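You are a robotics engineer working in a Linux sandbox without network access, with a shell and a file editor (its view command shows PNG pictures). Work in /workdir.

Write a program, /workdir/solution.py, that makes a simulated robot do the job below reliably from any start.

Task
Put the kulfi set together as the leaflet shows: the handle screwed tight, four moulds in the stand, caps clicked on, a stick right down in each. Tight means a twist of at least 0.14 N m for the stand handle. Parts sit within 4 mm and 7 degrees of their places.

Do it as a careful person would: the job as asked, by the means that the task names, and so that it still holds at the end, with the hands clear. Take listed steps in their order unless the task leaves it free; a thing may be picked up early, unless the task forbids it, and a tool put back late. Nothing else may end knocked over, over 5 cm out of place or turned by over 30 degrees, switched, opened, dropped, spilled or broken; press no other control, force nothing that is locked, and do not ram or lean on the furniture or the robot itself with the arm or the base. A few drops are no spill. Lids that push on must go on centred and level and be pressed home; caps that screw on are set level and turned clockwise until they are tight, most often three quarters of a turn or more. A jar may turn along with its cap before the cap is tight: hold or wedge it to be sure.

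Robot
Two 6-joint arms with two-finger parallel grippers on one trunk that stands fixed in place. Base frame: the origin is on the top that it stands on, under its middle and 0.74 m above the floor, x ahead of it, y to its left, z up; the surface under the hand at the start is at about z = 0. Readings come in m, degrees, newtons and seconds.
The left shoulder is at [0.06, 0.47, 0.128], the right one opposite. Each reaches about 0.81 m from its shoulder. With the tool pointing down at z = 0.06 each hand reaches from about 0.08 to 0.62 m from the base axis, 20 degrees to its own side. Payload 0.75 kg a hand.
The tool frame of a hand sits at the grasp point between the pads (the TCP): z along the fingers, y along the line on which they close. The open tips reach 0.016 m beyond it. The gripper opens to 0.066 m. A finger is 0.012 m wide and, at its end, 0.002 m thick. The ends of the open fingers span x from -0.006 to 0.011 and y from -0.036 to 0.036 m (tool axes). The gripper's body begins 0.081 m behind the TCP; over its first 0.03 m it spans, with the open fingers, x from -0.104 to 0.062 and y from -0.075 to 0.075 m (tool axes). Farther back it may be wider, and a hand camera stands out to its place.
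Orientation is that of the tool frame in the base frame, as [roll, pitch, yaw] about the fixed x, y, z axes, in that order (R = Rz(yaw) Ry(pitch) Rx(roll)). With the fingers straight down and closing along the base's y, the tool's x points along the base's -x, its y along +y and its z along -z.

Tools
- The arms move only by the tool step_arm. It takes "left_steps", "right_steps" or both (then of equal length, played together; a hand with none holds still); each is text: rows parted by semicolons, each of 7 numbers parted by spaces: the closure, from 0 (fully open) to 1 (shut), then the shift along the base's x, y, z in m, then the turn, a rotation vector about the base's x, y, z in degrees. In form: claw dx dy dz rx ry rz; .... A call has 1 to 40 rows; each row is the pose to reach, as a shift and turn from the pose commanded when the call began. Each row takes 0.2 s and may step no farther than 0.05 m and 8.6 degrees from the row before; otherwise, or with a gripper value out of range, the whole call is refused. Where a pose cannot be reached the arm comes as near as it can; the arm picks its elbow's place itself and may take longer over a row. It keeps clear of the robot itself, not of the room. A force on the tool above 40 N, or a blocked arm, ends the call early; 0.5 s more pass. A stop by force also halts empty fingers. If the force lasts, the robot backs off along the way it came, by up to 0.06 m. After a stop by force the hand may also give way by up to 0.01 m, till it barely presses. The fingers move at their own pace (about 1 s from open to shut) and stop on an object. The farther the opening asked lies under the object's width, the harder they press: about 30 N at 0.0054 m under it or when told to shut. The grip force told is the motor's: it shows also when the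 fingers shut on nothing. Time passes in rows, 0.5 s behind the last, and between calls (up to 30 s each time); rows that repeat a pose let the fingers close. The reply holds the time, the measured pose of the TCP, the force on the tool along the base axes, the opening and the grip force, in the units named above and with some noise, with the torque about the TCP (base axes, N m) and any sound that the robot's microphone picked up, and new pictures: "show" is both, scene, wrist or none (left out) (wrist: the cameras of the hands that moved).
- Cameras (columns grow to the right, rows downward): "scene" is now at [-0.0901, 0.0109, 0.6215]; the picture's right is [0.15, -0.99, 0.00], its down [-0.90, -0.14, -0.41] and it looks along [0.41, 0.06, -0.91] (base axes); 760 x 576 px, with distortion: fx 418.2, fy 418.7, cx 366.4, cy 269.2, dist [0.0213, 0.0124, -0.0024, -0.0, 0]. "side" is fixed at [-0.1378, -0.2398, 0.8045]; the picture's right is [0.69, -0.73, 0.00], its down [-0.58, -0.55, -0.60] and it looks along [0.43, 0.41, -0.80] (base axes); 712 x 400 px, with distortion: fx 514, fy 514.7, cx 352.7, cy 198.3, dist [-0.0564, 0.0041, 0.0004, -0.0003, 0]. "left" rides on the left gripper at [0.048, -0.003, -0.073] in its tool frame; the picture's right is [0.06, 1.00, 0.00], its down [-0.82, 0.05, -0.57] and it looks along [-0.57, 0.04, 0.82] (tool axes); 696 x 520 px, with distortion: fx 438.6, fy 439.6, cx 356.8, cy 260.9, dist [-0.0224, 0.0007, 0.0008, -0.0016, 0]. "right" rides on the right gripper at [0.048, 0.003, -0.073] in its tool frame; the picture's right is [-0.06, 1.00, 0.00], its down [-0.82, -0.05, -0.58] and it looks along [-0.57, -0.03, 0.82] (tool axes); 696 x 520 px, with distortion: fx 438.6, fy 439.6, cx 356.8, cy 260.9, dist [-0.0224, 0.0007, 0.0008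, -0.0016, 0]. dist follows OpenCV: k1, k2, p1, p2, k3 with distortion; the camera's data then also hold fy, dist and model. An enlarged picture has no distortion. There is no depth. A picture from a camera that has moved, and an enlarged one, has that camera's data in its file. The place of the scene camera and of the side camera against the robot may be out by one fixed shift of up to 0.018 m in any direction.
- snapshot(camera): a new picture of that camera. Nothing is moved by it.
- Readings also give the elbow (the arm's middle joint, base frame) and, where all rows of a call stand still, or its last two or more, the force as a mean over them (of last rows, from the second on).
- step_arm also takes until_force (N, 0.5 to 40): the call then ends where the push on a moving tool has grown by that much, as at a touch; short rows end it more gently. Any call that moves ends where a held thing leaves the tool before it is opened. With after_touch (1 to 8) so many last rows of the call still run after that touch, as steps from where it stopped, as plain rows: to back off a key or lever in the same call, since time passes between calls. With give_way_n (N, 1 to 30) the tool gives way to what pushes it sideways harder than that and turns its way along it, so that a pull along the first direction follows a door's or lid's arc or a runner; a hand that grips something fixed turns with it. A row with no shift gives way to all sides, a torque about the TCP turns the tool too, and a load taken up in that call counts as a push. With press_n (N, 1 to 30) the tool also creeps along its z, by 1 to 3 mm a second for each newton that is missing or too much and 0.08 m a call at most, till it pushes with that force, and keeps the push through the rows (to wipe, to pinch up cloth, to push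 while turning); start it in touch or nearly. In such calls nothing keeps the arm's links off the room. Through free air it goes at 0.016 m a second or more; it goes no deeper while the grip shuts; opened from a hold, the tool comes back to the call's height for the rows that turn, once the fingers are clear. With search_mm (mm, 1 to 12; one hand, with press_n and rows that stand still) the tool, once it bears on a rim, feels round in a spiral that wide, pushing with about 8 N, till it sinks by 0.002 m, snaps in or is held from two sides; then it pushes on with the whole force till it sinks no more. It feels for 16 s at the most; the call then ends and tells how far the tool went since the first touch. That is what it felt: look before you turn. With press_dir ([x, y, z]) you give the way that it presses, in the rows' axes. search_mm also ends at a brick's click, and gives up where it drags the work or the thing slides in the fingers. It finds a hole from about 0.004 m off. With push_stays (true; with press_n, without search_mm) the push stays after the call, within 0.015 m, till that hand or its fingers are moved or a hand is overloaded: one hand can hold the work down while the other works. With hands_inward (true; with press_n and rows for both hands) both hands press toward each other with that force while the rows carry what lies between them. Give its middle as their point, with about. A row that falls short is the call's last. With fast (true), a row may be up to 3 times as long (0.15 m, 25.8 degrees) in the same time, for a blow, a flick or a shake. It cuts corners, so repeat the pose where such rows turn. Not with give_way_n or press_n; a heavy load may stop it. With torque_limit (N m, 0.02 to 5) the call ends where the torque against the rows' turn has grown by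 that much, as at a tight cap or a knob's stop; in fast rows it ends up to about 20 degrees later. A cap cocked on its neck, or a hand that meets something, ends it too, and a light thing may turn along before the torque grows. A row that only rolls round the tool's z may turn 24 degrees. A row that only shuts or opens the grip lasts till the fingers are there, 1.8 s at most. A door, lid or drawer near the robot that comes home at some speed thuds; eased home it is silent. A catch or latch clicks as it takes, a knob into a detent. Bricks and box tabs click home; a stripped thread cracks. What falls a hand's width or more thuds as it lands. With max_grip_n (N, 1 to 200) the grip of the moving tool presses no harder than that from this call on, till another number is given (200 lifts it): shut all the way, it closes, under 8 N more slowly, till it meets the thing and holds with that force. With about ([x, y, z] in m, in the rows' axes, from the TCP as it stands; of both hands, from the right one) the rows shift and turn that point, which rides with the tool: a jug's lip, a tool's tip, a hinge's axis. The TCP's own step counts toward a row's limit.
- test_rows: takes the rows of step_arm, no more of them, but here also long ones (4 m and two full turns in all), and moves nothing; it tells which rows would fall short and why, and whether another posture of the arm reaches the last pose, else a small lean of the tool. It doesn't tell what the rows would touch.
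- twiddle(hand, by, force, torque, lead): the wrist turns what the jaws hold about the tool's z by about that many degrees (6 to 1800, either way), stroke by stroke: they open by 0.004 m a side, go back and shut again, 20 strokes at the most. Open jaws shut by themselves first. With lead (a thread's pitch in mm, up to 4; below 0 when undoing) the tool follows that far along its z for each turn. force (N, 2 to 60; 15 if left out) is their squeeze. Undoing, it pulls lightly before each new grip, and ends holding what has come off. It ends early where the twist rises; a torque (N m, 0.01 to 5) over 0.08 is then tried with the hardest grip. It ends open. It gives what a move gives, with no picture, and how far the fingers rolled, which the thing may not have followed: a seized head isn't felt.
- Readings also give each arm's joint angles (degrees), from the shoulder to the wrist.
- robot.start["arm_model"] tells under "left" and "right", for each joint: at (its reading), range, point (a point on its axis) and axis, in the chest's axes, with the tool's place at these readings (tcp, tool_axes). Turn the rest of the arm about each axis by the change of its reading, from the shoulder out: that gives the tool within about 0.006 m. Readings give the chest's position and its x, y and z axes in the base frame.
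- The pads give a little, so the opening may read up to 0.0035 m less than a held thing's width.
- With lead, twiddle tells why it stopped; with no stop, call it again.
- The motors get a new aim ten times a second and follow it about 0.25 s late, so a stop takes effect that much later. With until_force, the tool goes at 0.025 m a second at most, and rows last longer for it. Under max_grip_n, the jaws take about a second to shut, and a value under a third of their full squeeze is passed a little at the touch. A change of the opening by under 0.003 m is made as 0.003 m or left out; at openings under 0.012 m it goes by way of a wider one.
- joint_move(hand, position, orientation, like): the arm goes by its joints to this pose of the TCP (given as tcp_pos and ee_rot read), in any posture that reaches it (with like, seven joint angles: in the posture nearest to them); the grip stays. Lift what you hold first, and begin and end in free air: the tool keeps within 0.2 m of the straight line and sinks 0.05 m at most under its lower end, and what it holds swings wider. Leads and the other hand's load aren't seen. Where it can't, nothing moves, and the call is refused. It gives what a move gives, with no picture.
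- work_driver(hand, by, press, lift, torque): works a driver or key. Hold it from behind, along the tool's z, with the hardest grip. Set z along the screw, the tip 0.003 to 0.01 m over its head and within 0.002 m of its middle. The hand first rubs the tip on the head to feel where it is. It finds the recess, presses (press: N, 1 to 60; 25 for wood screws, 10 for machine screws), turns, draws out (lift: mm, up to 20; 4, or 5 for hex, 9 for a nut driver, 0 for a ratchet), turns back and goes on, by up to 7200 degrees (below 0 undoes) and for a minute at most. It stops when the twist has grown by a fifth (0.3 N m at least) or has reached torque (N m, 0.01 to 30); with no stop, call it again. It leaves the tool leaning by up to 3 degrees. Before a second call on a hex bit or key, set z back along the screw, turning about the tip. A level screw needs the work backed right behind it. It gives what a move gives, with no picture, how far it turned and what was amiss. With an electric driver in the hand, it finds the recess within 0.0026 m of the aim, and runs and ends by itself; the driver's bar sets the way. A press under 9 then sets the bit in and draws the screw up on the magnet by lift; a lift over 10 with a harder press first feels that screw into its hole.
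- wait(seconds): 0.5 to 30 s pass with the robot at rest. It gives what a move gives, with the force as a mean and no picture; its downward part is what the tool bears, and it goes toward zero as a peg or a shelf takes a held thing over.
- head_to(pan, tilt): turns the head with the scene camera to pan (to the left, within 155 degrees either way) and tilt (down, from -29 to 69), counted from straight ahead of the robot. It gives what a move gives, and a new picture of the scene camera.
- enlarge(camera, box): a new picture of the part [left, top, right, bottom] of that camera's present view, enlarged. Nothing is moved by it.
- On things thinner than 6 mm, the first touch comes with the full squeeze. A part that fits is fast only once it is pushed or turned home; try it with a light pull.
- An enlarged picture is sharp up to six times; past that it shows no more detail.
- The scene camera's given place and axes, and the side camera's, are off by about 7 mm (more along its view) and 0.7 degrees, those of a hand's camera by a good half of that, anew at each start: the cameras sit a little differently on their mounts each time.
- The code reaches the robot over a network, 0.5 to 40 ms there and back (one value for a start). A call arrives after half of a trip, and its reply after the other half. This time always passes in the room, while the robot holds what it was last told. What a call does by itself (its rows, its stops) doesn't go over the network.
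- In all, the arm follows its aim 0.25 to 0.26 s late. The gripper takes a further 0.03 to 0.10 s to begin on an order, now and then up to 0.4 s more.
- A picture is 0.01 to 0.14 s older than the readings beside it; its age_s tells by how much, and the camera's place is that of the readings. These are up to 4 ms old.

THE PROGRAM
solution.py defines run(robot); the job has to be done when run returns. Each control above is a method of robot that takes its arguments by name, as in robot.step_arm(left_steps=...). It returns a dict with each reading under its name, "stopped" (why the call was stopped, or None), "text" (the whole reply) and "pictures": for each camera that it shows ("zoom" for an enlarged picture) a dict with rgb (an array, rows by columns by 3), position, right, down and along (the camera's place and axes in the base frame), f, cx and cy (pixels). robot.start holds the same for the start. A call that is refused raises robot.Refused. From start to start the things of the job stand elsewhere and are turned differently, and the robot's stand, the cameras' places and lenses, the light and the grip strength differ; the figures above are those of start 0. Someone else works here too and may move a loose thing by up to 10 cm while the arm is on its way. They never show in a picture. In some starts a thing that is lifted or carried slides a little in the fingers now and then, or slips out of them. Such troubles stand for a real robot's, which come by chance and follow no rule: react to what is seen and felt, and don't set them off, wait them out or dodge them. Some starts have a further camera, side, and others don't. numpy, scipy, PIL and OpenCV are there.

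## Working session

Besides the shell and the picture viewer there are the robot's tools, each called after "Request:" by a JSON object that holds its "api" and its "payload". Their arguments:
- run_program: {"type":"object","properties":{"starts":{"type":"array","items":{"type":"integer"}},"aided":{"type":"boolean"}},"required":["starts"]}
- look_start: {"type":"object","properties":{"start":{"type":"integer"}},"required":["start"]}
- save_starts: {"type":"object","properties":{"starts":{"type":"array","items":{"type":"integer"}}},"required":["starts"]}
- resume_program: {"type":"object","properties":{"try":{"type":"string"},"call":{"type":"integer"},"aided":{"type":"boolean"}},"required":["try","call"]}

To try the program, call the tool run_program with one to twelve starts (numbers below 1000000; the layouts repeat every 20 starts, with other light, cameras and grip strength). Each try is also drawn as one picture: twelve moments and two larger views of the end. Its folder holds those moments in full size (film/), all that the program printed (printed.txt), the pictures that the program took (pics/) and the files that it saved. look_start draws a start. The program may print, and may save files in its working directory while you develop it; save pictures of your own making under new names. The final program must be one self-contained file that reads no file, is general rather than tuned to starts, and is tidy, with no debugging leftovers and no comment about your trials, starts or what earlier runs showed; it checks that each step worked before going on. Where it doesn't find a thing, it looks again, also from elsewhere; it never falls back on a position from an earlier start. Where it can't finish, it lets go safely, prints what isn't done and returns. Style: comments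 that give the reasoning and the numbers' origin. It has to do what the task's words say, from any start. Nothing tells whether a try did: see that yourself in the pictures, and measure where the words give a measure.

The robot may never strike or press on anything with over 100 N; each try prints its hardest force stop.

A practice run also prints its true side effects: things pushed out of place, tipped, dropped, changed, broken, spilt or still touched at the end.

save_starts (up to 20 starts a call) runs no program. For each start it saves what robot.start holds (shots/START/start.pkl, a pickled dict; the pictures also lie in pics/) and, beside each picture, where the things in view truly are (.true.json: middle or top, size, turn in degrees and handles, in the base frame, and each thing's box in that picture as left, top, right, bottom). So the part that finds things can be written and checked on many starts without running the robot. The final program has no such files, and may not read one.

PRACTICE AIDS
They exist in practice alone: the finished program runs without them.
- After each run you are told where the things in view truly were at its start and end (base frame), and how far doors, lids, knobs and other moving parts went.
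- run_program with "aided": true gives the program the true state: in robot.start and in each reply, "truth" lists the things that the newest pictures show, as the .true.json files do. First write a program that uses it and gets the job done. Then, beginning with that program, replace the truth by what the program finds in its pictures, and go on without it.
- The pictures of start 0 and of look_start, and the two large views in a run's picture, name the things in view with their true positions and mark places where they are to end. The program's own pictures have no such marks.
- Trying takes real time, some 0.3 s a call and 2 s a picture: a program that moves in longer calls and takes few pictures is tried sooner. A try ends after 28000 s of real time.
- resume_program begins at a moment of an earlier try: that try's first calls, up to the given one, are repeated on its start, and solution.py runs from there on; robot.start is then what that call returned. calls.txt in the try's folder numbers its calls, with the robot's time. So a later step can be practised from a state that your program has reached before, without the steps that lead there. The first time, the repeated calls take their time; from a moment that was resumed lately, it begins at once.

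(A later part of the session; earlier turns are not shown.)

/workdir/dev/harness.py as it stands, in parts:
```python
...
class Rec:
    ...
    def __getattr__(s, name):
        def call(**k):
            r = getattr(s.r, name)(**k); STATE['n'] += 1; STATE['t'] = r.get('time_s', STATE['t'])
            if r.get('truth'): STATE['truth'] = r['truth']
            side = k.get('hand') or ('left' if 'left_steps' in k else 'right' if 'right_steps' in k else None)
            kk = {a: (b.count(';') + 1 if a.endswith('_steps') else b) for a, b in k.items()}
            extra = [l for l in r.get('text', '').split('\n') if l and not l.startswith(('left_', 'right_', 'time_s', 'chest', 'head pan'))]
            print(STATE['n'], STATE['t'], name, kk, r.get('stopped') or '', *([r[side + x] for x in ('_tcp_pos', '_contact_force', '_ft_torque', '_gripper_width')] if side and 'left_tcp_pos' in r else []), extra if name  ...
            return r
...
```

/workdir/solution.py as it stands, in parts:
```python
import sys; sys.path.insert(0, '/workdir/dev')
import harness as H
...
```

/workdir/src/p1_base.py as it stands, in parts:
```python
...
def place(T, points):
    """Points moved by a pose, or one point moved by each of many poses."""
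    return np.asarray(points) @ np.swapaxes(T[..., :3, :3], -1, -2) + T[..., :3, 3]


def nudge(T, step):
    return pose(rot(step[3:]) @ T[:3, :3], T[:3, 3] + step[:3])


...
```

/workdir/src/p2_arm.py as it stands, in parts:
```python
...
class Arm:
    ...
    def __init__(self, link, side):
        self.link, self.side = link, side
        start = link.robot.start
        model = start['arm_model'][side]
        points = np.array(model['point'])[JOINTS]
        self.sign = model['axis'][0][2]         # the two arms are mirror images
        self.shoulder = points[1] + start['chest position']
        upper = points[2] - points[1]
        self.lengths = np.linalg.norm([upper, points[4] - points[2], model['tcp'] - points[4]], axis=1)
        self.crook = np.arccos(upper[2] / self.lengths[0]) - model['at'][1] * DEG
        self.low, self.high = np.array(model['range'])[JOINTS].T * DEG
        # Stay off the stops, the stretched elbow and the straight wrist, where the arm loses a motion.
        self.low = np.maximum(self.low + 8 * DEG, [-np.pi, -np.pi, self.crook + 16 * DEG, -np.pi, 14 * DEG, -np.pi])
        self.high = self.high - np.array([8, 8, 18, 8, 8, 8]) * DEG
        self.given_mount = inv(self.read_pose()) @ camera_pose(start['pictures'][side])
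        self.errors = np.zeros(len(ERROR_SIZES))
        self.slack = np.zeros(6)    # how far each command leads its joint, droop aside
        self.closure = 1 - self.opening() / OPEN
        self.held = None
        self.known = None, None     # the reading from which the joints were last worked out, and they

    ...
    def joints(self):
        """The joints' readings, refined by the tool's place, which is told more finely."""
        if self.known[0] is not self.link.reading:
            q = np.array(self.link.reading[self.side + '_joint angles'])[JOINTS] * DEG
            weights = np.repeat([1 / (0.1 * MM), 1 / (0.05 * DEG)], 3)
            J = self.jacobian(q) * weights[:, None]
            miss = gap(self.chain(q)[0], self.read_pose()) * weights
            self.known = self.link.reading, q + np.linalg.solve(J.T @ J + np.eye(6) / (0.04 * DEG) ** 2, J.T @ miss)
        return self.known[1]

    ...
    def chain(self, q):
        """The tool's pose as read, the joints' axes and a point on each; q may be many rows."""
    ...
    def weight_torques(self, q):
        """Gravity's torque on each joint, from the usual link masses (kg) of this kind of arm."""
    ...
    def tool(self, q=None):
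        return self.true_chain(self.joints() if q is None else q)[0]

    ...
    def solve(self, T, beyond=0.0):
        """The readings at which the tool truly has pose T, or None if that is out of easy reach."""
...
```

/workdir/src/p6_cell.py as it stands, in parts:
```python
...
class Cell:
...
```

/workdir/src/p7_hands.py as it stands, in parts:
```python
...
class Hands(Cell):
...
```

Request:
{"api": "resume_program", "payload": {"try": "007_start0", "call": 62, "aided": true}}

```text
start 0: the program crashed; ended at 156 s after 8 calls; force stops 0; side effects: none; picture: runs/011_start0/film.png
truly, at the start (base frame, m): kulfi stand middle [0.313, 0.115, 0.032], turned -74.0 degrees; kulfi mould middle [0.246, 0.375, 0.03], turned -90.0 degrees; kulfi stick middle [0.215, -0.18, 0.072], turned -90.0 degrees; kulfi mould middle [0.246, 0.295, 0.03], turned -90.0 degrees; kulfi stick middle [0.259, -0.182, 0.072], turned -90.0 degrees; kulfi mould middle [0.374, 0.375, 0.03], turned -90.0 degrees; kulfi stick middle [0.303, -0.18, 0.072], turned -90.0 degrees; kulfi mould middle [0.374, 0.295, 0.03], turned -90.0 degrees; kulfi stick middle [0.35, -0.18, 0.072], turned -90.0 degrees; mould cap middle [0.217, -0.045, 0.015], turned -90.0 degrees; mould cap middle [0.279, -0.1, 0.015], turned -90.0 degrees; mould cap middle [0.341, -0.045, 0.015], turned -90.0 degrees; mould cap middle [0.403, -0.1, 0.015], turned -90.0 degrees; stand handle middle [0.408, -0.18, 0.065], turned -90.0 degrees; cap tray middle [0.31, -0.115, 0.018], turned -90.0 degrees; mould tray middle [0.31, 0.335, 0.013], turned -90.0 degrees
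truly, at the end (base frame, m): kulfi stand middle [0.313, 0.115, 0.032], turned -74.0 degrees; kulfi mould middle [0.246, 0.375, 0.03], turned -90.0 degrees; kulfi stick middle [0.215, -0.18, 0.072], turned -90.0 degrees; kulfi mould middle [0.246, 0.295, 0.03], turned -90.0 degrees; kulfi stick middle [0.259, -0.182, 0.072], turned -90.0 degrees; kulfi mould middle [0.374, 0.375, 0.03], turned -90.0 degrees; kulfi stick middle [0.303, -0.18, 0.072], turned -90.0 degrees; kulfi mould middle [0.374, 0.295, 0.03], turned -90.0 degrees; kulfi stick middle [0.35, -0.18, 0.072], turned -90.0 degrees; mould cap middle [0.217, -0.045, 0.015], turned -90.0 degrees; mould cap middle [0.279, -0.1, 0.015], turned -90.0 degrees; mould cap middle [0.341, -0.045, 0.015], turned -90.0 degrees; mould cap middle [0.403, -0.1, 0.015], turned -90.0 degrees; stand handle middle [0.408, -0.18, 0.065], turned -90.0 degrees; mould tray middle [0.31, 0.335, 0.013], turned -90.0 degrees; roti cloth middle [0.156, 0.831, 0.013], its own corners [[0.08, 0.836, 0.001], [0.156, 0.878, 0.001], [0.282, 0.882, 0.001], [0.169, 0.78, 0.001]], 30% lying open
Traceback (most recent call last):
  File "solution.py", line 11, in run
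    T = pose(hand_axes(-1.2, 40 * DEG), [0.17, 0.1, 0.03]); c.go(arm, arm.reach(T)); T = lifted(T, -0.016); arm.glide(T, .02)
                                                                      ~~~~~~~~~^^^
  File "/workdir/src/p2_arm.py", line 150, in reach
    raise Trouble(f'the {self.side} arm cannot reach {T[:3, 3].round(3)}')
harness.Trouble: the left arm cannot reach [0.17 0.1  0.03]
```

```bash
cd /workdir; d=$(ls -d runs/* | tail -1); echo $d; grep -v -e found -e confirm $d/log.txt | cut -c1-260; ls $d/ov
```

```text
runs/011_start0
[68 0s] leaflet 0.8264160816688738 (466.4,29.1,6.6) z(0.2,0.0,1.00)
[69 0s] vs truth stand[-2, 1, -1] mould[-4, 1, -1] stick[5, -3, -7] mould[-3, 1, -1] stick[5, -2, -6] mould[-4, 2, -1] stick[3, -1, -4] mould[-3, 2, -1] stick[3, 0, -3] cap[-1, 0, 0] cap[-1, 0, 0] cap[-2, 1, 0] cap[-1, 2, 1] handle[0, 1, 0] {'stand': 1, 'rack'ls: cannot access 'runs/011_start0/ov': No such file or directory
```

```bash
cd /workdir; cat > dev/mock.py <<'E'
# kinematic stand-in for the simulator: no pictures, perception stubbed
import sys; sys.path.insert(0, '/workdir/dev')
import harness as H
from harness import *
class Mock:
    class Refused(Exception): pass
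    def __init__(s, job):
        s.job = job; s.start = job.link.reading; s.r = {k: v for k, v in s.start.items() if k != 'pictures'}; s.t = 0
        s.cmd = {a.side: a.chain(a.joints() + a.slack - DROOP * a.weight_torques(a.joints()))[0] for a in job.arms}
    def reply(s, **k): s.r = dict(s.r, stopped=None, text='', time_s=s.t, **k); return s.r
    def step_arm(s, **k):
        out = {}
        for a in s.job.arms:
            if a.side + '_steps' not in k: continue
            rows = np.array([r.split() for r in k[a.side + '_steps'].split(';')], float); s.t += .5 + .2 * len(rows)
            assert len(rows) <= 40
            P = [np.eye(4)] + [nudge(np.eye(4), r[1:] * np.repeat([1, DEG], 3)) for r in rows]
            for A, B in zip(P, P[1:]): g = gap(A, B); assert np.linalg.norm(g[:3]) <= .05 and (np.linalg.norm(g[3:]) <= 8.6 * DEG or np.linalg.norm(np.cross(g[3:], s.cmd[a.side][:3, 2])) < 1e-3), g
            s.cmd[a.side] = nudge(s.cmd[a.side], rows[-1, 1:] * np.repeat([1, DEG], 3))
            e, a.errors = a.errors, np.zeros(24); q = a.solve(s.cmd[a.side], 14 * DEG); a.errors = e
            assert q is not None
            q = q + DROOP * a.weight_torques(q); old = a.joints(); q = np.clip(old, q - STICTION, q + STICTION); T = a.chain(q)[0]
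            w = OPEN * (1 - rows[-1, 0])
            if rows[-1, 0] > .99: w = s.width(a, a.tool(q))
            out.update({a.side + '_tcp_pos': T[:3, 3], a.side + '_ee_rot': Rotation.from_matrix(T[:3, :3]).as_euler('xyz', degrees=True), a.side + '_joint angles': np.insert(np.degrees(q), 2, 0), a.side + '_gripper_width': w})
        return s.reply(**out)
    def width(s, a, T):
        for p in s.job.room.parts:
            PT = p.arm.tool() @ p.in_hand if p.arm and p.arm is not a else T @ p.in_hand if p.arm else p.T
            x, y, z = place(inv(PT), place(T, PAD))
            if np.hypot(x, y) < .008 and 0 < z < p.shape.height and p.kind != 'stand':
                return {'cap': .0476, 'stick': .005, 'mould': .022 + .018 * min(z / .074, 1), 'handle': .0274 if z > .1 else .01}[p.kind] - .001
        return 0
    def __getattr__(s, name): return lambda **k: s.reply()
def stub():
    H.LOG = sys.stdout
    Hands.sight = lambda s, arm, part, *a, **k: True
    def inspect(s, arm): arm.held.T = arm.tool() @ arm.held.in_hand; return True
    Hands.inspect = inspect; Hands.head_view = lambda *a, **k: None; Cell.survey = lambda s: None
    H.draw = H.compare = H.checkpoint = lambda *a, **k: None
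if __name__ == '__main__':
    stub(); os.chdir('/tmp')
    _restore = H.restore
    def restore(path, robot):
        job = _restore(path, robot); robot.r = Mock(job); parts = list(job.room.parts)
        Cell.survey = lambda s: setattr(s.room, 'parts', s.room.parts or parts)
        return job
    H.restore = restore
    import runpy
    class Dummy: start = None; Refused = Mock.Refused
    runpy.run_path('/workdir/solution.py')['run'](Dummy())
E
sed -i 's/T = pose(hand_axes(-1.2, 40 \* DEG), \[0.17, 0.1, 0.03\])/T = pose(hand_axes(-1.3, 35 * DEG), [0.15, -0.06, 0.03])/' solution.py; sed -i 's/\[0.15, -0.06, 0.03\]/[0.165, 0.03, 0.03]/' solution.py; python3 dev/mock.py 2>&1 | cut -c1-150 | tail -22
```

```text
Traceback (most recent call last):
  File "/workdir/dev/mock.py", line 51, in <module>
    runpy.run_path('/workdir/solution.py')['run'](Dummy())
    ~~~~~~~~~~~~~~~~~~~~~~~~~~~~~~~~~~~~~~~~~~~~~^^^^^^^^^
  File "/workdir/solution.py", line 11, in run
    T = pose(hand_axes(-1.3, 35 * DEG), [0.165, 0.03, 0.03]); c.go(arm, arm.reach(T)); T = lifted(T, -0.016); arm.glide(T, .02)
                                                                                                              ~~~~~~~~~^^^^^^^^
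  File "/workdir/src/p2_arm.py", line 234, in glide
    return self.follow([self.reach(nudge(start, step * t)) for t in np.linspace(0, 1, count + 1)[1:]], **options)
                        ~~~~~~~~~~^^^^^^^^^^^^^^^^^^^^^^^^
  File "/workdir/src/p2_arm.py", line 150, in reach
    raise Trouble(f'the {self.side} arm cannot reach {T[:3, 3].round(3)}')
harness.Trouble: the left arm cannot reach [0.165 0.03  0.02 ]
```

```bash
cd /workdir; sed -i 's/hand_axes(-1.3, 35 \* DEG), \[0.165, 0.03, 0.03\]/hand_axes(-0.7, 40 * DEG), [0.19, 0.06, 0.03]/' solution.py; python3 dev/mock.py 2>&1 | cut -c1-150 | tail -14
```

```text
[70 17s] 20 None None [0.6, -0.5, -0.2] [-0.04, -0.01, 0.03] e [ 0.3   0.57  0.53  0.1  -0.1   0.24] tau [-0.22 -0.02 -0.2  -0.02  0.05  0.04] [ -4.  
[71 19s] 25 None None [0.6, -0.5, -0.2] [-0.04, -0.01, 0.03] e [ 0.3   0.57  0.56  0.11 -0.1   0.24] tau [-0.22 -0.02 -0.2  -0.02  0.05  0.04] [ -5.  
[72 20s] 30 None None [0.6, -0.5, -0.2] [-0.04, -0.01, 0.03] e [ 0.3   0.57  0.59  0.11 -0.1   0.24] tau [-0.22 -0.02 -0.2  -0.02  0.05  0.04] [ -6.1 
[73 21s] 20 None None [0.6, -0.5, -0.2] [-0.04, -0.01, 0.03] e [ 0.3  -0.27 -0.03 -0.03  0.11  0.24] tau [-0.22 -0.02 -0.2  -0.02  0.05  0.04] [ -5.2 
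[74 22s] 10 None None [0.6, -0.5, -0.2] [-0.04, -0.01, 0.03] e [ 0.3  -0.59 -0.29 -0.02  0.11  0.24] tau [-0.22 -0.02 -0.2  -0.02  0.05  0.04] [ -3.4 
[75 24s] 0 None None [0.6, -0.5, -0.2] [-0.04, -0.01, 0.03] e [ 0.3  -0.6  -0.27 -0.01  0.12  0.23] tau [-0.22 -0.02 -0.2  -0.02  0.05  0.04] [ -1.3  
[80 36s] before grip [-0.  0. -0.]mm [0. 0. 0.]deg
[81 37s] gripped 0.03607869038734698 [-0.  0. -0.]mm [0. 0. 0.]deg
[82 39s] berth 1.1416273612728542 (281.0,72.1,73.8) z(48.3,-11.5,-0.50)
[88 50s] before release [-0.  0.  2.]mm [ 0.  0. -0.]deg
[94 63s] before grip [-0.  0. -0.]mm [0. 0. 0.]deg
[95 64s] gripped 0.03607891594264432 [-0.  0. -0.]mm [0. 0. 0.]deg
[96 66s] berth 1.1556758581661635 (357.6,96.7,73.8) z(-17.7,-46.4,-0.50)
[101 77s] before release [-0.  0.  2.]mm [0. 0. 0.]deg
```

Request:
{"api": "resume_program", "payload": {"try": "007_start0", "call": 62, "aided": true}}

```text
start 0: the program ran to its end; ended at 260 s after 74 calls; force stops 0; side effects: none; picture: runs/012_start0/film.png
truly, at the start (base frame, m): kulfi stand middle [0.313, 0.115, 0.032], turned -74.0 degrees; kulfi mould middle [0.246, 0.375, 0.03], turned -90.0 degrees; kulfi stick middle [0.215, -0.18, 0.072], turned -90.0 degrees; kulfi mould middle [0.246, 0.295, 0.03], turned -90.0 degrees; kulfi stick middle [0.259, -0.182, 0.072], turned -90.0 degrees; kulfi mould middle [0.374, 0.375, 0.03], turned -90.0 degrees; kulfi stick middle [0.303, -0.18, 0.072], turned -90.0 degrees; kulfi mould middle [0.374, 0.295, 0.03], turned -90.0 degrees; kulfi stick middle [0.35, -0.18, 0.072], turned -90.0 degrees; mould cap middle [0.217, -0.045, 0.015], turned -90.0 degrees; mould cap middle [0.279, -0.1, 0.015], turned -90.0 degrees; mould cap middle [0.341, -0.045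, 0.015], turned -90.0 degrees; mould cap middle [0.403, -0.1, 0.015], turned -90.0 degrees; stand handle middle [0.408, -0.18, 0.065], turned -90.0 degrees; cap tray middle [0.31, -0.115, 0.018], turned -90.0 degrees; mould tray middle [0.31, 0.335, 0.013], turned -90.0 degrees
truly, at the end (base frame, m): kulfi stand middle [0.313, 0.115, 0.032], turned -74.0 degrees; kulfi mould middle [0.246, 0.375, 0.03], turned -90.0 degrees; kulfi stick middle [0.215, -0.18, 0.072], turned -90.0 degrees; kulfi mould middle [0.358, 0.091, 0.048], turned 159.0 degrees; kulfi stick middle [0.259, -0.182, 0.072], turned -90.0 degrees; kulfi mould middle [0.374, 0.375, 0.03], turned -90.0 degrees; kulfi stick middle [0.303, -0.18, 0.072], turned -90.0 degrees; kulfi mould middle [0.288, 0.069, 0.048], turned -104.0 degrees; kulfi stick middle [0.35, -0.18, 0.072], turned -90.0 degrees; mould cap middle [0.217, -0.045, 0.015], turned -90.0 degrees; mould cap middle [0.279, -0.1, 0.015], turned -90.0 degrees; mould cap middle [0.341, -0.045, 0.015], turned -90.0 degrees; mould cap middle [0.403, -0.1, 0.015], turned -90.0 degrees; stand handle middle [0.408, -0.18, 0.065], turned -90.0 degrees; mould tray middle [0.31, 0.335, 0.013], turned -90.0 degrees; roti cloth middle [0.156, 0.831, 0.013], its own corners [[0.08, 0.836, 0.001], [0.156, 0.878, 0.001], [0.282, 0.882, 0.001], [0.169, 0.78, 0.001]], 30% lying open
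```

```bash
cd /workdir; d=$(ls -d runs/* | tail -1); echo $d; grep -v -e found -e confirm $d/log.txt | cut -c1-230; ls $d/ov
```

```text
runs/012_start0
[68 0s] leaflet 0.8264160816688738 (466.4,29.1,6.6) z(0.2,0.0,1.00)
[69 0s] vs truth stand[-2, 1, -1] mould[-4, 1, -1] stick[5, -3, -7] mould[-3, 1, -1] stick[5, -2, -6] mould[-4, 2, -1] stick[3, -1, -4] mould[-3, 2, -1] stick[3, 0, -3] cap[-1, 0, 0] cap[-1, 0, 0] cap[-2, 1, 0] cap[-1, 2, 1] handl
[73 166s] 0 None [-1.26, 1.87, 10.14] [0.1, 0.9, 9.3] [0.06, 0.06, -0.07] e [ 0.17  0.54  0.33  0.71 -0.2  -0.58] tau [-0.08 -3.79 -2.27 -0.47  0.4  -0.06] [-0.9 -2.   3.5]mm [-0.5  0.  -0.1]deg
[74 168s] 5 None [-3.08, 4.22, 15.24] [-2.3, 3.7, 15.7] [0.19, -0.12, 0.13] e [ 0.13  0.96  0.49  1.84 -0.36 -1.29] tau [ 0.38 -6.07 -2.84 -0.54  0.84 -0.04] [-1.  -1.9  3.4]mm [-0.6 -0.2 -0.3]deg
[75 169s] 10 None [-0.6, 3.05, 16.62] [-1.2, 5.3, 17.6] [0.05, -0.06, -0.06] e [ 0.14  1.39  0.79  2.18 -0.46 -1.28] tau [-0.08 -6.84 -2.94 -0.68  1.06 -0.1 ] [-1.1 -2.   3.4]mm [-0.7 -0.1 -0.3]deg
[76 170s] 15 None [-2.27, 1.67, 23.03] [-1.7, 1.0, 22.4] [0.18, -0.2, 0.16] e [ 0.14  1.81  1.07  2.72 -0.65 -1.69] tau [ 0.43 -9.24 -5.83 -1.12  0.97 -0.05] [-1.  -1.9  3.4]mm [-0.8 -0.1 -0.1]deg
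[77 172s] 20 None [-1.45, 5.5, 24.82] [-1.0, 6.5, 23.4] [-0.08, -0.19, 0.02] e [ 0.13  2.23  1.32  3.39 -0.8  -1.79] tau [-0.39 -9.32 -4.3  -0.94  1.54 -0.03] [-1.  -1.9  3.3]mm [-0.8 -0.2 -0.3]deg
[78 173s] 25 None [0.1, 3.72, 28.99] [-0.7, 4.2, 30.2] [-0.01, -0.09, -0.26] e [ 0.15  2.66  1.65  3.64 -0.9  -1.78] tau [  0.04 -12.39  -7.06  -1.62   1.37  -0.23] [-1.2 -2.   3.3]mm [-0.8 -0.1 -0.3]deg
[79 174s] 30 None [-1.71, 3.6, 34.68] [-2.4, 3.6, 35.6] [0.15, -0.26, 0.09] e [ 0.15  3.09  1.95  3.98 -1.08 -1.98] tau [  0.47 -14.59  -8.64  -1.75   1.62  -0.12] [-1.2 -1.9  3.3]mm [-0.9  0.  -0.1]deg
[80 176s] 20 None [-0.26, 3.02, 25.76] [-0.1, 2.6, 24.6] [-0.06, 0.0, -0.01] e [ 0.16  2.25  1.32  3.29 -0.72 -1.98] tau [ -0.26 -10.23  -6.13  -1.18   1.16   0.02] [-1.1 -1.9  3.3]mm [-0.9  0.  -0.1]deg
[81 177s] 10 None [-2.25, 2.77, 19.19] [-2.2, 2.6, 19.7] [0.22, -0.15, 0.1] e [ 0.15  1.42  0.67  2.7  -0.38 -1.87] tau [ 0.5  -7.86 -4.39 -0.88  0.9  -0.09] [-1.  -1.9  3.4]mm [-0.8 -0.1 -0.3]deg
[82 179s] 0 None [-1.71, 6.75, 11.85] [-2.0, 6.6, 13.1] [0.15, 0.07, -0.01] e [ 0.05  0.43  0.21  2.02 -0.32 -1.75] tau [ 0.04 -4.67 -1.02 -0.21  0.87 -0.05] [-0.9 -2.5  3.4]mm [-0.7 -0.4 -0.3]deg
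[86 189s] sight mould 0.75 [-0.1 -1.1  0.7]mm [0.  0.2 0.2]deg
[89 193s] before grip [-0.1 -0.6 -0.3]mm [-0.2 -0.1  0.1]deg
[90 195s] gripped 0.0371 [-0.2 -0.6 -0.1]mm [-0.1 -0.1  0.2]deg
[92 197s] in hand mould 0.71 [ 1.4  0.5 -4.1]mm [-0.2  5.2  0.4]deg 0.0371
[92 197s] berth 1.4518204003736952 (279.2,72.6,72.2) z(50.5,-12.5,-0.42)
[94 203s] in hand mould 0.82 [-0.7  0.1  3.6]mm [ 0.  -4.8  0. ]deg 0.0371
[103 212s] before release [ 0.3 -1.4  4. ]mm [-0.2 -0.1 -0.1]deg
[107 216s] sight mould 0.82 [-2.4 -0.7 -0.3]mm [ 0.3  0.7 -0. ]deg
[110 223s] sight mould 0.79 [-0.3 -0.4  0.6]mm [ 0.  -0.2 -0. ]deg
[115 230s] before grip [0.9 0.8 0.6]mm [-0.  -0.1 -0.1]deg
[116 232s] gripped 0.0371 [-0.8  0.3 -0.6]mm [-0.1  0.  -0.2]deg
[118 234s] in hand mould 0.79 [ 1.1 -0.5 -0.2]mm [ 0.2  0.7 -0.3]deg 0.0371
[118 234s] berth 1.1682167075230625 (357.6,96.3,73.8) z(-17.7,-46.7,-0.49)
[120 240s] in hand mould 0.82 [-0.1 -0.1  0.2]mm [ 0.1 -0.6 -0.1]deg 0.0371
[129 249s] before release [0.1 0.6 2.6]mm [-0.  -0.1 -0.2]deg
[133 253s] sight mould 0.82 [-0.5  0.8  0.9]mm [ 0.3 -0.  -0. ]deg
[136 260s] vs truth stand[-2, 1, -1] mould[-4, 1, -1] stick[5, -3, -7] mould[-3, 1, 0] stick[5, -2, -6] mould[-4, 2, -1] stick[3, -1, -4] mould[-3, 1, -1] stick[3, 0, -3] cap[-1, 0, 0] cap[-1, 0, 0] cap[-2, 1, 0] cap[-1, 2, 1] han
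[136 260s] checkpoint moulds
0086_001a_mould_75.jpg
0086_002a_mould_75.jpg
0092_003a_mould_71.jpg
0094_004a_mould_81.jpg
0095_hover.jpg
0104_low.jpg
0107_005a_mould_82.jpg
0107_006a_mould_82.jpg
0110_007a_mould_79.jpg
0110_008a_mould_79.jpg
0118_009a_mould_78.jpg
0120_010a_mould_81.jpg
0121_hover.jpg
0130_low.jpg
0133_011a_mould_81.jpg
0133_012a_mould_81.jpg
0135_done.jpg
```

```bash
cd /workdir && wc -l src/*.py dev/*.py solution.py && cat src/p1_base.py
```

```text
   419 src/p1_base.py
   292 src/p2_arm.py
   117 src/p3_room.py
   128 src/p4_sense.py
    78 src/p5_find.py
   120 src/p6_cell.py
   102 src/p7_hands.py
    17 dev/a1.py
    20 dev/a2.py
    16 dev/a3.py
    30 dev/a4.py
    31 dev/a5.py
    12 dev/a6.py
    34 dev/a7.py
    23 dev/a8.py
     5 dev/b1.py
     8 dev/b2.py
    17 dev/b3.py
     2 dev/build.py
    10 dev/g1.py
    16 dev/g2.py
    41 dev/g3.py
    32 dev/g4.py
    72 dev/harness.py
    33 dev/kin0.py
    39 dev/lib0.py
    51 dev/mock.py
     8 dev/t1.py
   158 dev/vis0.py
    30 solution.py
  1961 total
"""Puts the kulfi set together: handle, four moulds, four caps, four sticks."""
import itertools

import cv2
import numpy as np
from scipy.optimize import least_squares
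from scipy.sparse.csgraph import dijkstra
from scipy.spatial.distance import cdist
from scipy.spatial.transform import Rotation

MM = 1e-3
DEG = np.pi / 180
X, Y, Z = np.eye(3)


class Trouble(Exception):
    """A step did not work out: the scene has to be looked at afresh."""


# ---------------------------------------------------------------------------------------------
# Poses: 4 x 4 matrices; small differences between them as (shift, rotation vector), base axes
# ---------------------------------------------------------------------------------------------

def rot(vector):
    return cv2.Rodrigues(np.asarray(vector, float))[0]


def pose(R=None, p=(0, 0, 0)):
    T = np.eye(4)
    if R is not None:
        T[:3, :3] = R
    T[:3, 3] = p
    return T


def shift(p):
    return pose(None, p)


def spin(angle):
    return pose(rot(angle * Z))


def inv(T):
    return pose(T[:3, :3].T, -T[:3, :3].T @ T[:3, 3])


def place(T, points):
    """Points moved by a pose, or one point moved by each of many poses."""
    return np.asarray(points) @ np.swapaxes(T[..., :3, :3], -1, -2) + T[..., :3, 3]


def nudge(T, step):
    return pose(rot(step[3:]) @ T[:3, :3], T[:3, 3] + step[:3])


def gap(A, B):
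    """The step that nudges pose A onto pose B."""
    return np.r_[B[:3, 3] - A[:3, 3], Rotation.from_matrix(B[:3, :3] @ A[:3, :3].T).as_rotvec()]


def unit(v):
    return v / (np.linalg.norm(v, axis=-1, keepdims=True) + 1e-12)


def angle_between(a, b):
    return np.arccos(np.clip(unit(a) @ unit(b), -1, 1))


def swing(a, b):
    """The shortest rotation that takes direction a to direction b."""
    return rot(unit(np.cross(a, b)) * angle_between(a, b))


def heading_of(v):
    return np.arctan2(v[1], v[0])


def wrap(angle, period=2 * np.pi):
    return (angle + period / 2) % period - period / 2


def hand_axes(heading, tilt):
    """Fingers down but for a lean towards the heading; they close level, the camera is behind."""
    return rot(heading * Z) @ rot(-tilt * Y) @ np.diag([-1.0, 1.0, -1.0])


def belief(across, along, tilt, twist, R=np.eye(3), pivot=np.zeros(3)):
    """Information matrix of a pose that is known to these tolerances about the z axis of R.

    The shifts are those of the pivot, a point given from the pose's origin in base axes.
    """
    at_pivot = np.eye(6)
    at_pivot[:3, 3:] = np.cross(np.eye(3), pivot).T
    axes = np.kron(np.eye(2), R.T) @ at_pivot
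    return axes.T @ np.diag(np.array([across, across, along, tilt, tilt, twist]) ** -2.0) @ axes


# ---------------------------------------------------------------------------------------------
# Shapes
# ---------------------------------------------------------------------------------------------

RIM, SIDE = 1, 2    # a profile's corner shows as a circle; the band after it shows as an outline


class Turned:
    """A body made of solids of revolution, each (x, y, profile of (radius, height, flags)) in mm.

    `bulk` is a few cylinders (x, y, radius, bottom, top) round it, for keeping clear of it.
    """

    def __init__(self, solids, bulk):
        self.corners = np.array([(x, y, r, z) for x, y, row in solids for r, z, _ in row]) * MM
        self.flags = np.array([flag for _, _, row in solids for _, _, flag in row])
        ends = np.cumsum([len(row) for _, _, row in solids]) - 1
        self.bands = np.setdiff1d(np.arange(len(self.flags)), ends)
        self.bulk = np.array(bulk) * MM
        self.skin = np.array([(x + r * np.cos(a), y + r * np.sin(a), z) for x, y, r, bottom, top in self.bulk
                              for z in np.linspace(bottom, top, 2 + int((top - bottom) / (14 * MM)))
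                              for a in np.linspace(0, 2 * np.pi, 3 + int(r / (2.5 * MM)), endpoint=False)])
        self.height = self.corners[:, 3].max()
        self.radius = (np.hypot(*self.corners[:, :2].T) + self.corners[:, 2]).max()
        self.middle = self.height / 2 * Z
        self.size = np.hypot(self.radius, self.height / 2)

    def edges(self, eye, step):
        """Points on the edges that show from the eye, and the edges' directions there."""
        points, tangents = [], []
        for x, y, r, z in self.corners[self.flags & RIM > 0]:
            a = np.linspace(0, 2 * np.pi, max(10, int(2 * np.pi * r / step)), endpoint=False)
            points.append(np.c_[x + r * np.cos(a), y + r * np.sin(a), np.full(len(a), z)])
            tangents.append(np.c_[-np.sin(a), np.cos(a), np.zeros(len(a))])
        for i in np.flatnonzero(self.flags & SIDE):
            (x, y, r0, z0), (_, _, r1, z1) = self.corners[i:i + 2]
            to_eye = eye[:2] - (x, y)
            cosine = (r0 + (r1 - r0) / (z1 - z0) * (eye[2] - z0)) / (np.hypot(*to_eye) + 1e-9)
            if abs(cosine) >= 1:
                continue
            count = max(2, int(abs(z1 - z0) / step))
            for a in heading_of(to_eye) + np.arccos(cosine) * np.array([1, -1]):
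                out = np.array([np.cos(a), np.sin(a), 0])
                line = (r1 - r0) * out + (z1 - z0) * Z
                points.append((x, y, z0) + r0 * out + np.outer(np.arange(0.5, count) / count, line))
                tangents.append(np.tile(unit(line), (count, 1)))
        points, tangents = np.concatenate(points), np.concatenate(tangents)
        shown = ~self.hides(eye, points)
        return points[shown], tangents[shown]

    def hides(self, eye, points):
        """Whether the ray from the eye meets one of the body's cones or flats before the point."""
        rays = unit(points - eye)
        reach = np.linalg.norm(points - eye, axis=1)[:, None] - 0.4 * MM
        dx, dy, dz = rays.T[:, :, None]
        x, y, r0, z0 = self.corners[self.bands].T
        r1, z1 = self.corners[self.bands + 1, 2:].T
        ox, oy, flat = eye[0] - x, eye[1] - y, z0 == z1
        with np.errstate(all='ignore'):
            t = (z0 - eye[2]) / dz
            r = np.hypot(ox + t * dx, oy + t * dy)
            hit = flat & ((r - r0) * (r - r1) <= 0) & (t > 0) & (t < reach)
            slope = (r1 - r0) / (z1 - z0)
            r = r0 + slope * (eye[2] - z0)
            a = dx ** 2 + dy ** 2 - (slope * dz) ** 2
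            b = ox * dx + oy * dy - r * slope * dz
            root = np.sqrt(b ** 2 - a * (ox ** 2 + oy ** 2 - r ** 2))
            for t in ((-b - root) / a, (-b + root) / a):
                z = eye[2] + t * dz
                hit |= ~flat & ((z - z0) * (z - z1) <= 0) & (t > 0) & (t < reach)
        return hit.any(axis=1)


class Wires:
    """A body known only by some straight edges, each a pair of points in mm."""

    def __init__(self, lines):
        self.lines = np.array(lines, float) * MM
        self.middle = self.lines.mean(axis=(0, 1))
        self.size = np.linalg.norm(self.lines - self.middle, axis=2).max()

    def edges(self, eye, step):
        points, tangents = [], []
        for a, b in self.lines:
            count = max(4, int(np.linalg.norm(b - a) / step))
            points.append(a + np.outer(np.arange(1, count) / count, b - a))
            tangents.append(np.tile(unit(b - a), (count - 1, 1)))
        return np.concatenate(points), np.concatenate(tangents)


# The parts' sizes, in mm, were measured by fitting these profiles to close pictures from many
# sides. Each part's z is its axis, pointing up once it is in its place, from z = 0 at its foot.
RINGS = [(51 * np.cos(a), 51 * np.sin(a)) for a in np.array([45, 135, 225, 315]) * DEG]
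STAND = Turned(
    [(0, 0, [(75.7, 0, RIM), (75.7, 4, RIM), (9, 4, RIM | SIDE), (9, 50, 0), (13, 50, 0),
             (13, 54, RIM), (3, 54, SIDE), (3, 62, 0), (2, 63, RIM), (0, 63, 0)])]
    + [(x, y, [(18.1, 50, RIM), (22.3, 50, RIM), (22.3, 53.4, 0), (22, 54, RIM), (19.1, 54, RIM),
               (18.1, 53.2, 0), (18.1, 50, 0)]) for x, y in RINGS]
    + [(x, y, [(17.6, 4, RIM), (17.6, 9, RIM), (15.8, 9, RIM), (12.8, 6, 0), (12.8, 4, RIM)])
       for x, y in RINGS],
    [(0, 0, 76, 0, 9), (0, 0, 13, 0, 54), (0, 0, 3, 54, 63)]
    + [(x, y, 22.3, 50, 54) for x, y in RINGS])
HANDLE = Turned(
    [(0, 0, [(0, 0, 0), (9.5, 0, RIM | SIDE), (9.5, 11.6, RIM), (5, 16.2, RIM | SIDE), (5, 100, 0),
             (13.7, 103, RIM | SIDE), (13.7, 119, 0), (12.1, 121, RIM), (0, 121, 0)])],
    [(0, 0, 9.5, 0, 16), (0, 0, 5, 16, 100), (0, 0, 14, 100, 121)])
MOULD = Turned(
    [(0, 0, [(0, 0, 0), (11, 0, RIM | SIDE), (20, 74, SIDE), (20, 88, RIM), (19, 88, RIM),
             (19, 74, 0), (10, 1, 0), (0, 1, 0)])],
    [(0, 0, 14, 0, 24), (0, 0, 17, 24, 49), (0, 0, 20, 49, 88)])
CAP = Turned(
    [(0, 0, [(0, 11, 0), (21, 11, 0), (21, 0, 0), (23.8, 0, RIM | SIDE), (23.8, 12.9, 0),
             (22.9, 14, RIM), (7.7, 14, RIM | SIDE), (7.7, 22, RIM), (5.4, 22, RIM), (3.3, 15, 0),
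             (3.3, 11, 0)])],
    [(0, 0, 24, 0, 14), (0, 0, 8, 14, 22)])
STICK = Turned(
    [(0, 0, [(0, 0, 0), (1.7, 0, RIM), (2.5, 1.5, SIDE), (2.5, 133.5, 0), (1.7, 135, RIM),
             (0, 135, 0)])],
    [(0, 0, 2.5, 0, 135)])
# The block in which the sticks stand, as a row of plugs that hide their feet.
HOLES = (-67.5, -22.5, 22.5, 67.5)
RACK = Turned([(x, 0, [(15, 0, 0), (15, 32, 0), (0, 32, 0)]) for x in HOLES],
              [(x, 0, 17.5, 0, 32) for x in np.linspace(-75, 75, 11)])
SHAPES = {'stand': STAND, 'handle': HANDLE, 'mould': MOULD, 'cap': CAP, 'stick': STICK, 'rack': RACK}

# The block's top face with the sticks on it, and the lines of the leaflet, which leans 30 degrees.
RACK_LINES = Wires([[(-87, y, 32), (87, y, 32)] for y in (-15.5, 15.5)]
                   + [[(x, -15.5, 32), (x, 15.5, 32)] for x in (-87, 87)]
                   + [[(x, y, 35), (x, y, 135)] for x in HOLES for y in (-2.5, 2.5)])
LEANING = pose(rot(30 * DEG * Y))
LEAFLET_LINES = Wires(place(LEANING, [[(0, y, low), (0, y, high)] for y, low, high in (
    (-210, 0, 290), (210, 0, 290), (101, 7, 269), (0, 138, 269), (-101, 138, 269), (-50, 7, 138))]
    + [[(0, -202, z), (0, 202, z)] for z in (0, 138, 269)]))


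def finger_corners(opening):
    """Corners of both fingers in the tool's frame, in mm: per finger its tip, waist and root.

    The tip and the waist were fitted to the hand cameras' pictures at several openings.
    """
    levels = [(15, -0.6, 9.3, 0, 1.4), (-25, -15.1, 17.3, 4, 19.3), (-50, -23, 23, 4, 24)]
    return np.array([[(x, side * (opening / 2 / MM - 0.4 + y), z) for z, x0, x1, y0, y1 in levels
                      for x in (x0, x1) for y in (y0, y1)] for side in (1, -1)])


def finger_edges(opening):
    """The fingers' outline as their own camera sees it."""
    return Wires([(f[a], f[b]) for f in finger_corners(opening) for a, b in [(3, 7), (0, 4), (0, 2)]])


class Part:
    """One thing of the set: where it is, and whether a hand holds it or it is in its place."""

    def __init__(self, kind, T):
        self.kind, self.shape, self.T = kind, SHAPES[kind], T
        self.arm = None         # the arm that holds it
        self.in_hand = None     # its pose in that arm's tool frame
        self.seat = None        # its pose on the stand, once it is there

    def centre(self):
        return place(self.T, self.shape.middle)


# ---------------------------------------------------------------------------------------------
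# Seeing: a shape's edges are drawn into a picture and slid onto the edges found there
# ---------------------------------------------------------------------------------------------

class View:
    """A picture without its distortion, and the pose T of the camera that took it."""

    def __init__(self, picture, T=None):
        self.f = np.array([picture['f'], picture.get('fy', picture['f'])])
        self.c = np.array([picture['cx'], picture['cy']])
        self.size = np.array(picture['rgb'].shape[1::-1])
        rgb = picture['rgb']
        if 'dist' in picture:
            K = np.array([[self.f[0], 0, self.c[0]], [0, self.f[1], self.c[1]], [0, 0, 1]])
            maps = cv2.initUndistortRectifyMap(K, np.array(picture['dist'], float), None, K,
                                               tuple(map(int, self.size)), cv2.CV_32FC1)
            rgb = cv2.remap(rgb, *maps, cv2.INTER_CUBIC, borderMode=cv2.BORDER_REPLICATE)
        self.rgb = cv2.GaussianBlur(rgb.astype(np.float32), (0, 0), 0.6)
        self.T = camera_pose(picture) if T is None else T
        self.masked = np.zeros(rgb.shape[:2], bool)     # pixels hidden by the robot itself
        self.maps = {}

    def pixels(self, points):
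        local = place(inv(self.T), points)
        return local[..., :2] / np.maximum(local[..., 2:], 5 * MM) * self.f + self.c

    def rays(self, pixels):
        flat = (np.asarray(pixels) - self.c) / self.f
        return np.concatenate([flat, np.ones_like(flat[..., :1])], axis=-1) @ self.T[:3, :3].T

    def on_level(self, pixels, height):
        rays = self.rays(pixels)
        return self.T[:3, 3] + rays * (height - self.T[2, 3]) / rays[..., 2:]

    def pixel_size(self, point):
        return np.linalg.norm(point - self.T[:3, 3]) / self.f[0]

    def inside(self, pixels, border=4):
        return ((pixels > border) & (pixels < self.size - 1 - border)).all(axis=-1)

    def silhouette(self, points, margin=0):
        """The pixels that the convex body with these corners covers."""
        hull = cv2.convexHull(np.clip(self.pixels(points), -8000, 8000).astype(np.int32))
        covered = cv2.fillConvexPoly(np.zeros(self.masked.shape, np.uint8), hull, 1)
        return cv2.polylines(covered, [hull], True, 1, 2 * margin + 1) > 0

    def outline(self, shape, T, others=(), spacing=4):
        """The shape's edge points that this picture shows, their pixels and the edges' normals."""
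        eye = self.T[:3, 3]
        step = spacing * self.pixel_size(place(T, shape.middle))
        points, tangents = shape.edges(place(inv(T), eye), step)
        points, tangents = place(T, points), tangents @ T[:3, :3].T
        pixels = self.pixels(points)
        keep = self.inside(pixels)
        keep[keep] = ~self.masked[pixels[keep, 1].astype(int), pixels[keep, 0].astype(int)]
        rays = unit(points - eye)
        for part in others:
            near = keep & (np.linalg.norm(np.cross(rays, part.centre() - eye), axis=1) < part.shape.size)
            if near.any():
                local = inv(part.T)
                keep[near] = ~part.shape.hides(place(local, eye), place(local, points[near]))
        along = unit(self.pixels(points[keep] + 0.1 * MM * tangents[keep]) - pixels[keep])
        return points[keep], pixels[keep], along[:, ::-1] * (1, -1)

    def match(self, pixels, normals, blur):
        """How far along each normal the picture's edge lies, and how sure that is (0 to 1).

        All edges within a few `blur` pixels get a vote, so none has to be chosen too early.
        """
        reach = max(3, 2.5 * blur) + 2
        offsets = np.arange(-reach, reach + 0.1, 0.5)
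        profile = 0
        for aside in (-1.5, 0, 1.5):
            at = (pixels + aside * normals[:, ::-1] * (1, -1))[:, None] + offsets[:, None] * normals[:, None]
            profile += cv2.remap(self.rgb, at.astype(np.float32), None, cv2.INTER_LINEAR,
                                 borderMode=cv2.BORDER_REPLICATE) / 3
        slope = np.linalg.norm(profile[:, 2:] - profile[:, :-2], axis=2)
        a, b, c = slope[:, :-2], slope[:, 1:-1], slope[:, 2:]
        peak = (b > a) & (b >= c)
        where = offsets[2:-2] + 0.25 * peak * (a - c) / np.minimum(a - 2 * b + c, -1e-6)
        # A slope of 8 grey levels a pixel counts half: the grain stays well under that.
        votes = peak * b ** 2 / (b ** 2 + 8 ** 2) * np.exp(-0.5 * (where / blur) ** 2)
        total = votes.sum(axis=1)
        return (votes * where).sum(axis=1) / (total + 1e-9), total / (total + 0.2)

    def edge_maps(self, shrink):
        """For eight directions, how much edge of that direction each pixel has over its surround."""
        if shrink not in self.maps:
            small = cv2.resize(self.rgb, None, fx=1 / shrink, fy=1 / shrink, interpolation=cv2.INTER_AREA)
            gx, gy = (cv2.Sobel(small, cv2.CV_32F, *order, scale=0.25) for order in ((1, 0), (0, 1)))
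            xx, xy, yy = (gx * gx).sum(axis=2), (gx * gy).sum(axis=2), (gy * gy).sum(axis=2)
            self.maps[shrink] = []
            for a in np.arange(8) * np.pi / 8:
                share = np.cos(a) ** 2 * xx + np.sin(2 * a) * xy + np.sin(a) ** 2 * yy
                edge = (share / (xx + yy + 1e-6)) ** 4 * (xx + yy) / (xx + yy + 15 ** 2)
                edge = cv2.GaussianBlur(edge.astype(np.float32), (0, 0), 1)
                self.maps[shrink].append(edge - cv2.GaussianBlur(edge, (0, 0), 6))
        return self.maps[shrink]


def camera_pose(picture):
    axes = np.array([picture['right'], picture['down'], picture['along']], float).T
    return pose(Rotation.from_matrix(axes).as_matrix(), picture['position'])


def search(view, shape, guesses, reach, others=(), level=True, shrink=2):
    """Slides each guessed pose up to `reach` pixels over the picture; (merit, pose), best first.

    A slid pose keeps its height if `level`, else it swings round the camera.
    """
    k = int(reach / shrink) + 1
    maps = [np.pad(edge, k + 1) for edge in view.edge_maps(shrink)]
    found = []
    for T in guesses:
        _, pixels, normals = view.outline(shape, T, others, spacing=4 * shrink)
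        if len(pixels) < 10:
            continue
        directions = np.round(np.arctan2(normals[:, 1], normals[:, 0]) * 8 / np.pi).astype(int) % 8
        total = np.zeros((2 * k + 1, 2 * k + 1), np.float32)
        for (u, v), d in zip(np.round((pixels + 0.5) / shrink + 0.5).astype(int), directions):
            total += maps[d][v:v + 2 * k + 1, u:u + 2 * k + 1]
        slide = (np.array(np.unravel_index(total.argmax(), total.shape)[::-1]) - k) * shrink
        middle, eye = place(T, shape.middle), view.T[:3, 3]
        pixel = view.pixels(middle) + slide
        if level:
            move = shift(view.on_level(pixel, middle[2]) - middle)
        else:
            move = shift(eye) @ pose(swing(middle - eye, view.rays(pixel))) @ shift(-eye)
        found.append((total.max() / len(pixels), move @ T))
    return sorted(found, key=lambda item: -item[0])


def fit(views, shape, T, trust, expected=None, others=(), blurs=(4, 3, 2, 1.5, 1, 1)):
    """Pulls pose T onto the pictures' edges; returns it and the share of its edges that was found.

    `trust` is the information matrix that holds it to the expected pose (T itself if not given).
    """
    expected = T if expected is None else expected
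    share = 0
    for blur in np.repeat(blurs, 2):
        H, g, weights = trust.copy(), trust @ gap(T, expected), []
        for view in views:
            points, pixels, normals = view.outline(shape, T, others)
            if len(points) < 5:
                continue
            miss, weight = view.match(pixels, normals, blur)
            local = place(inv(view.T), points)
            slant = -(normals * local[:, :2]).sum(axis=1) / local[:, 2]
            push = view.f[0] / local[:, 2:] * np.c_[normals, slant] @ view.T[:3, :3].T
            J = np.c_[push, np.cross(points - T[:3, 3], push)]
            weights.append(weight)
            weight = weight / (2 * blur) ** 2       # neighbouring points err together
            H += J.T @ (J * weight[:, None])
            g += J.T @ (weight * miss)
        if sum(map(len, weights)) < 15:
            return T, 0.0
        T, share = nudge(T, np.linalg.solve(H, g)), np.concatenate(weights).mean()
    return T, share
```

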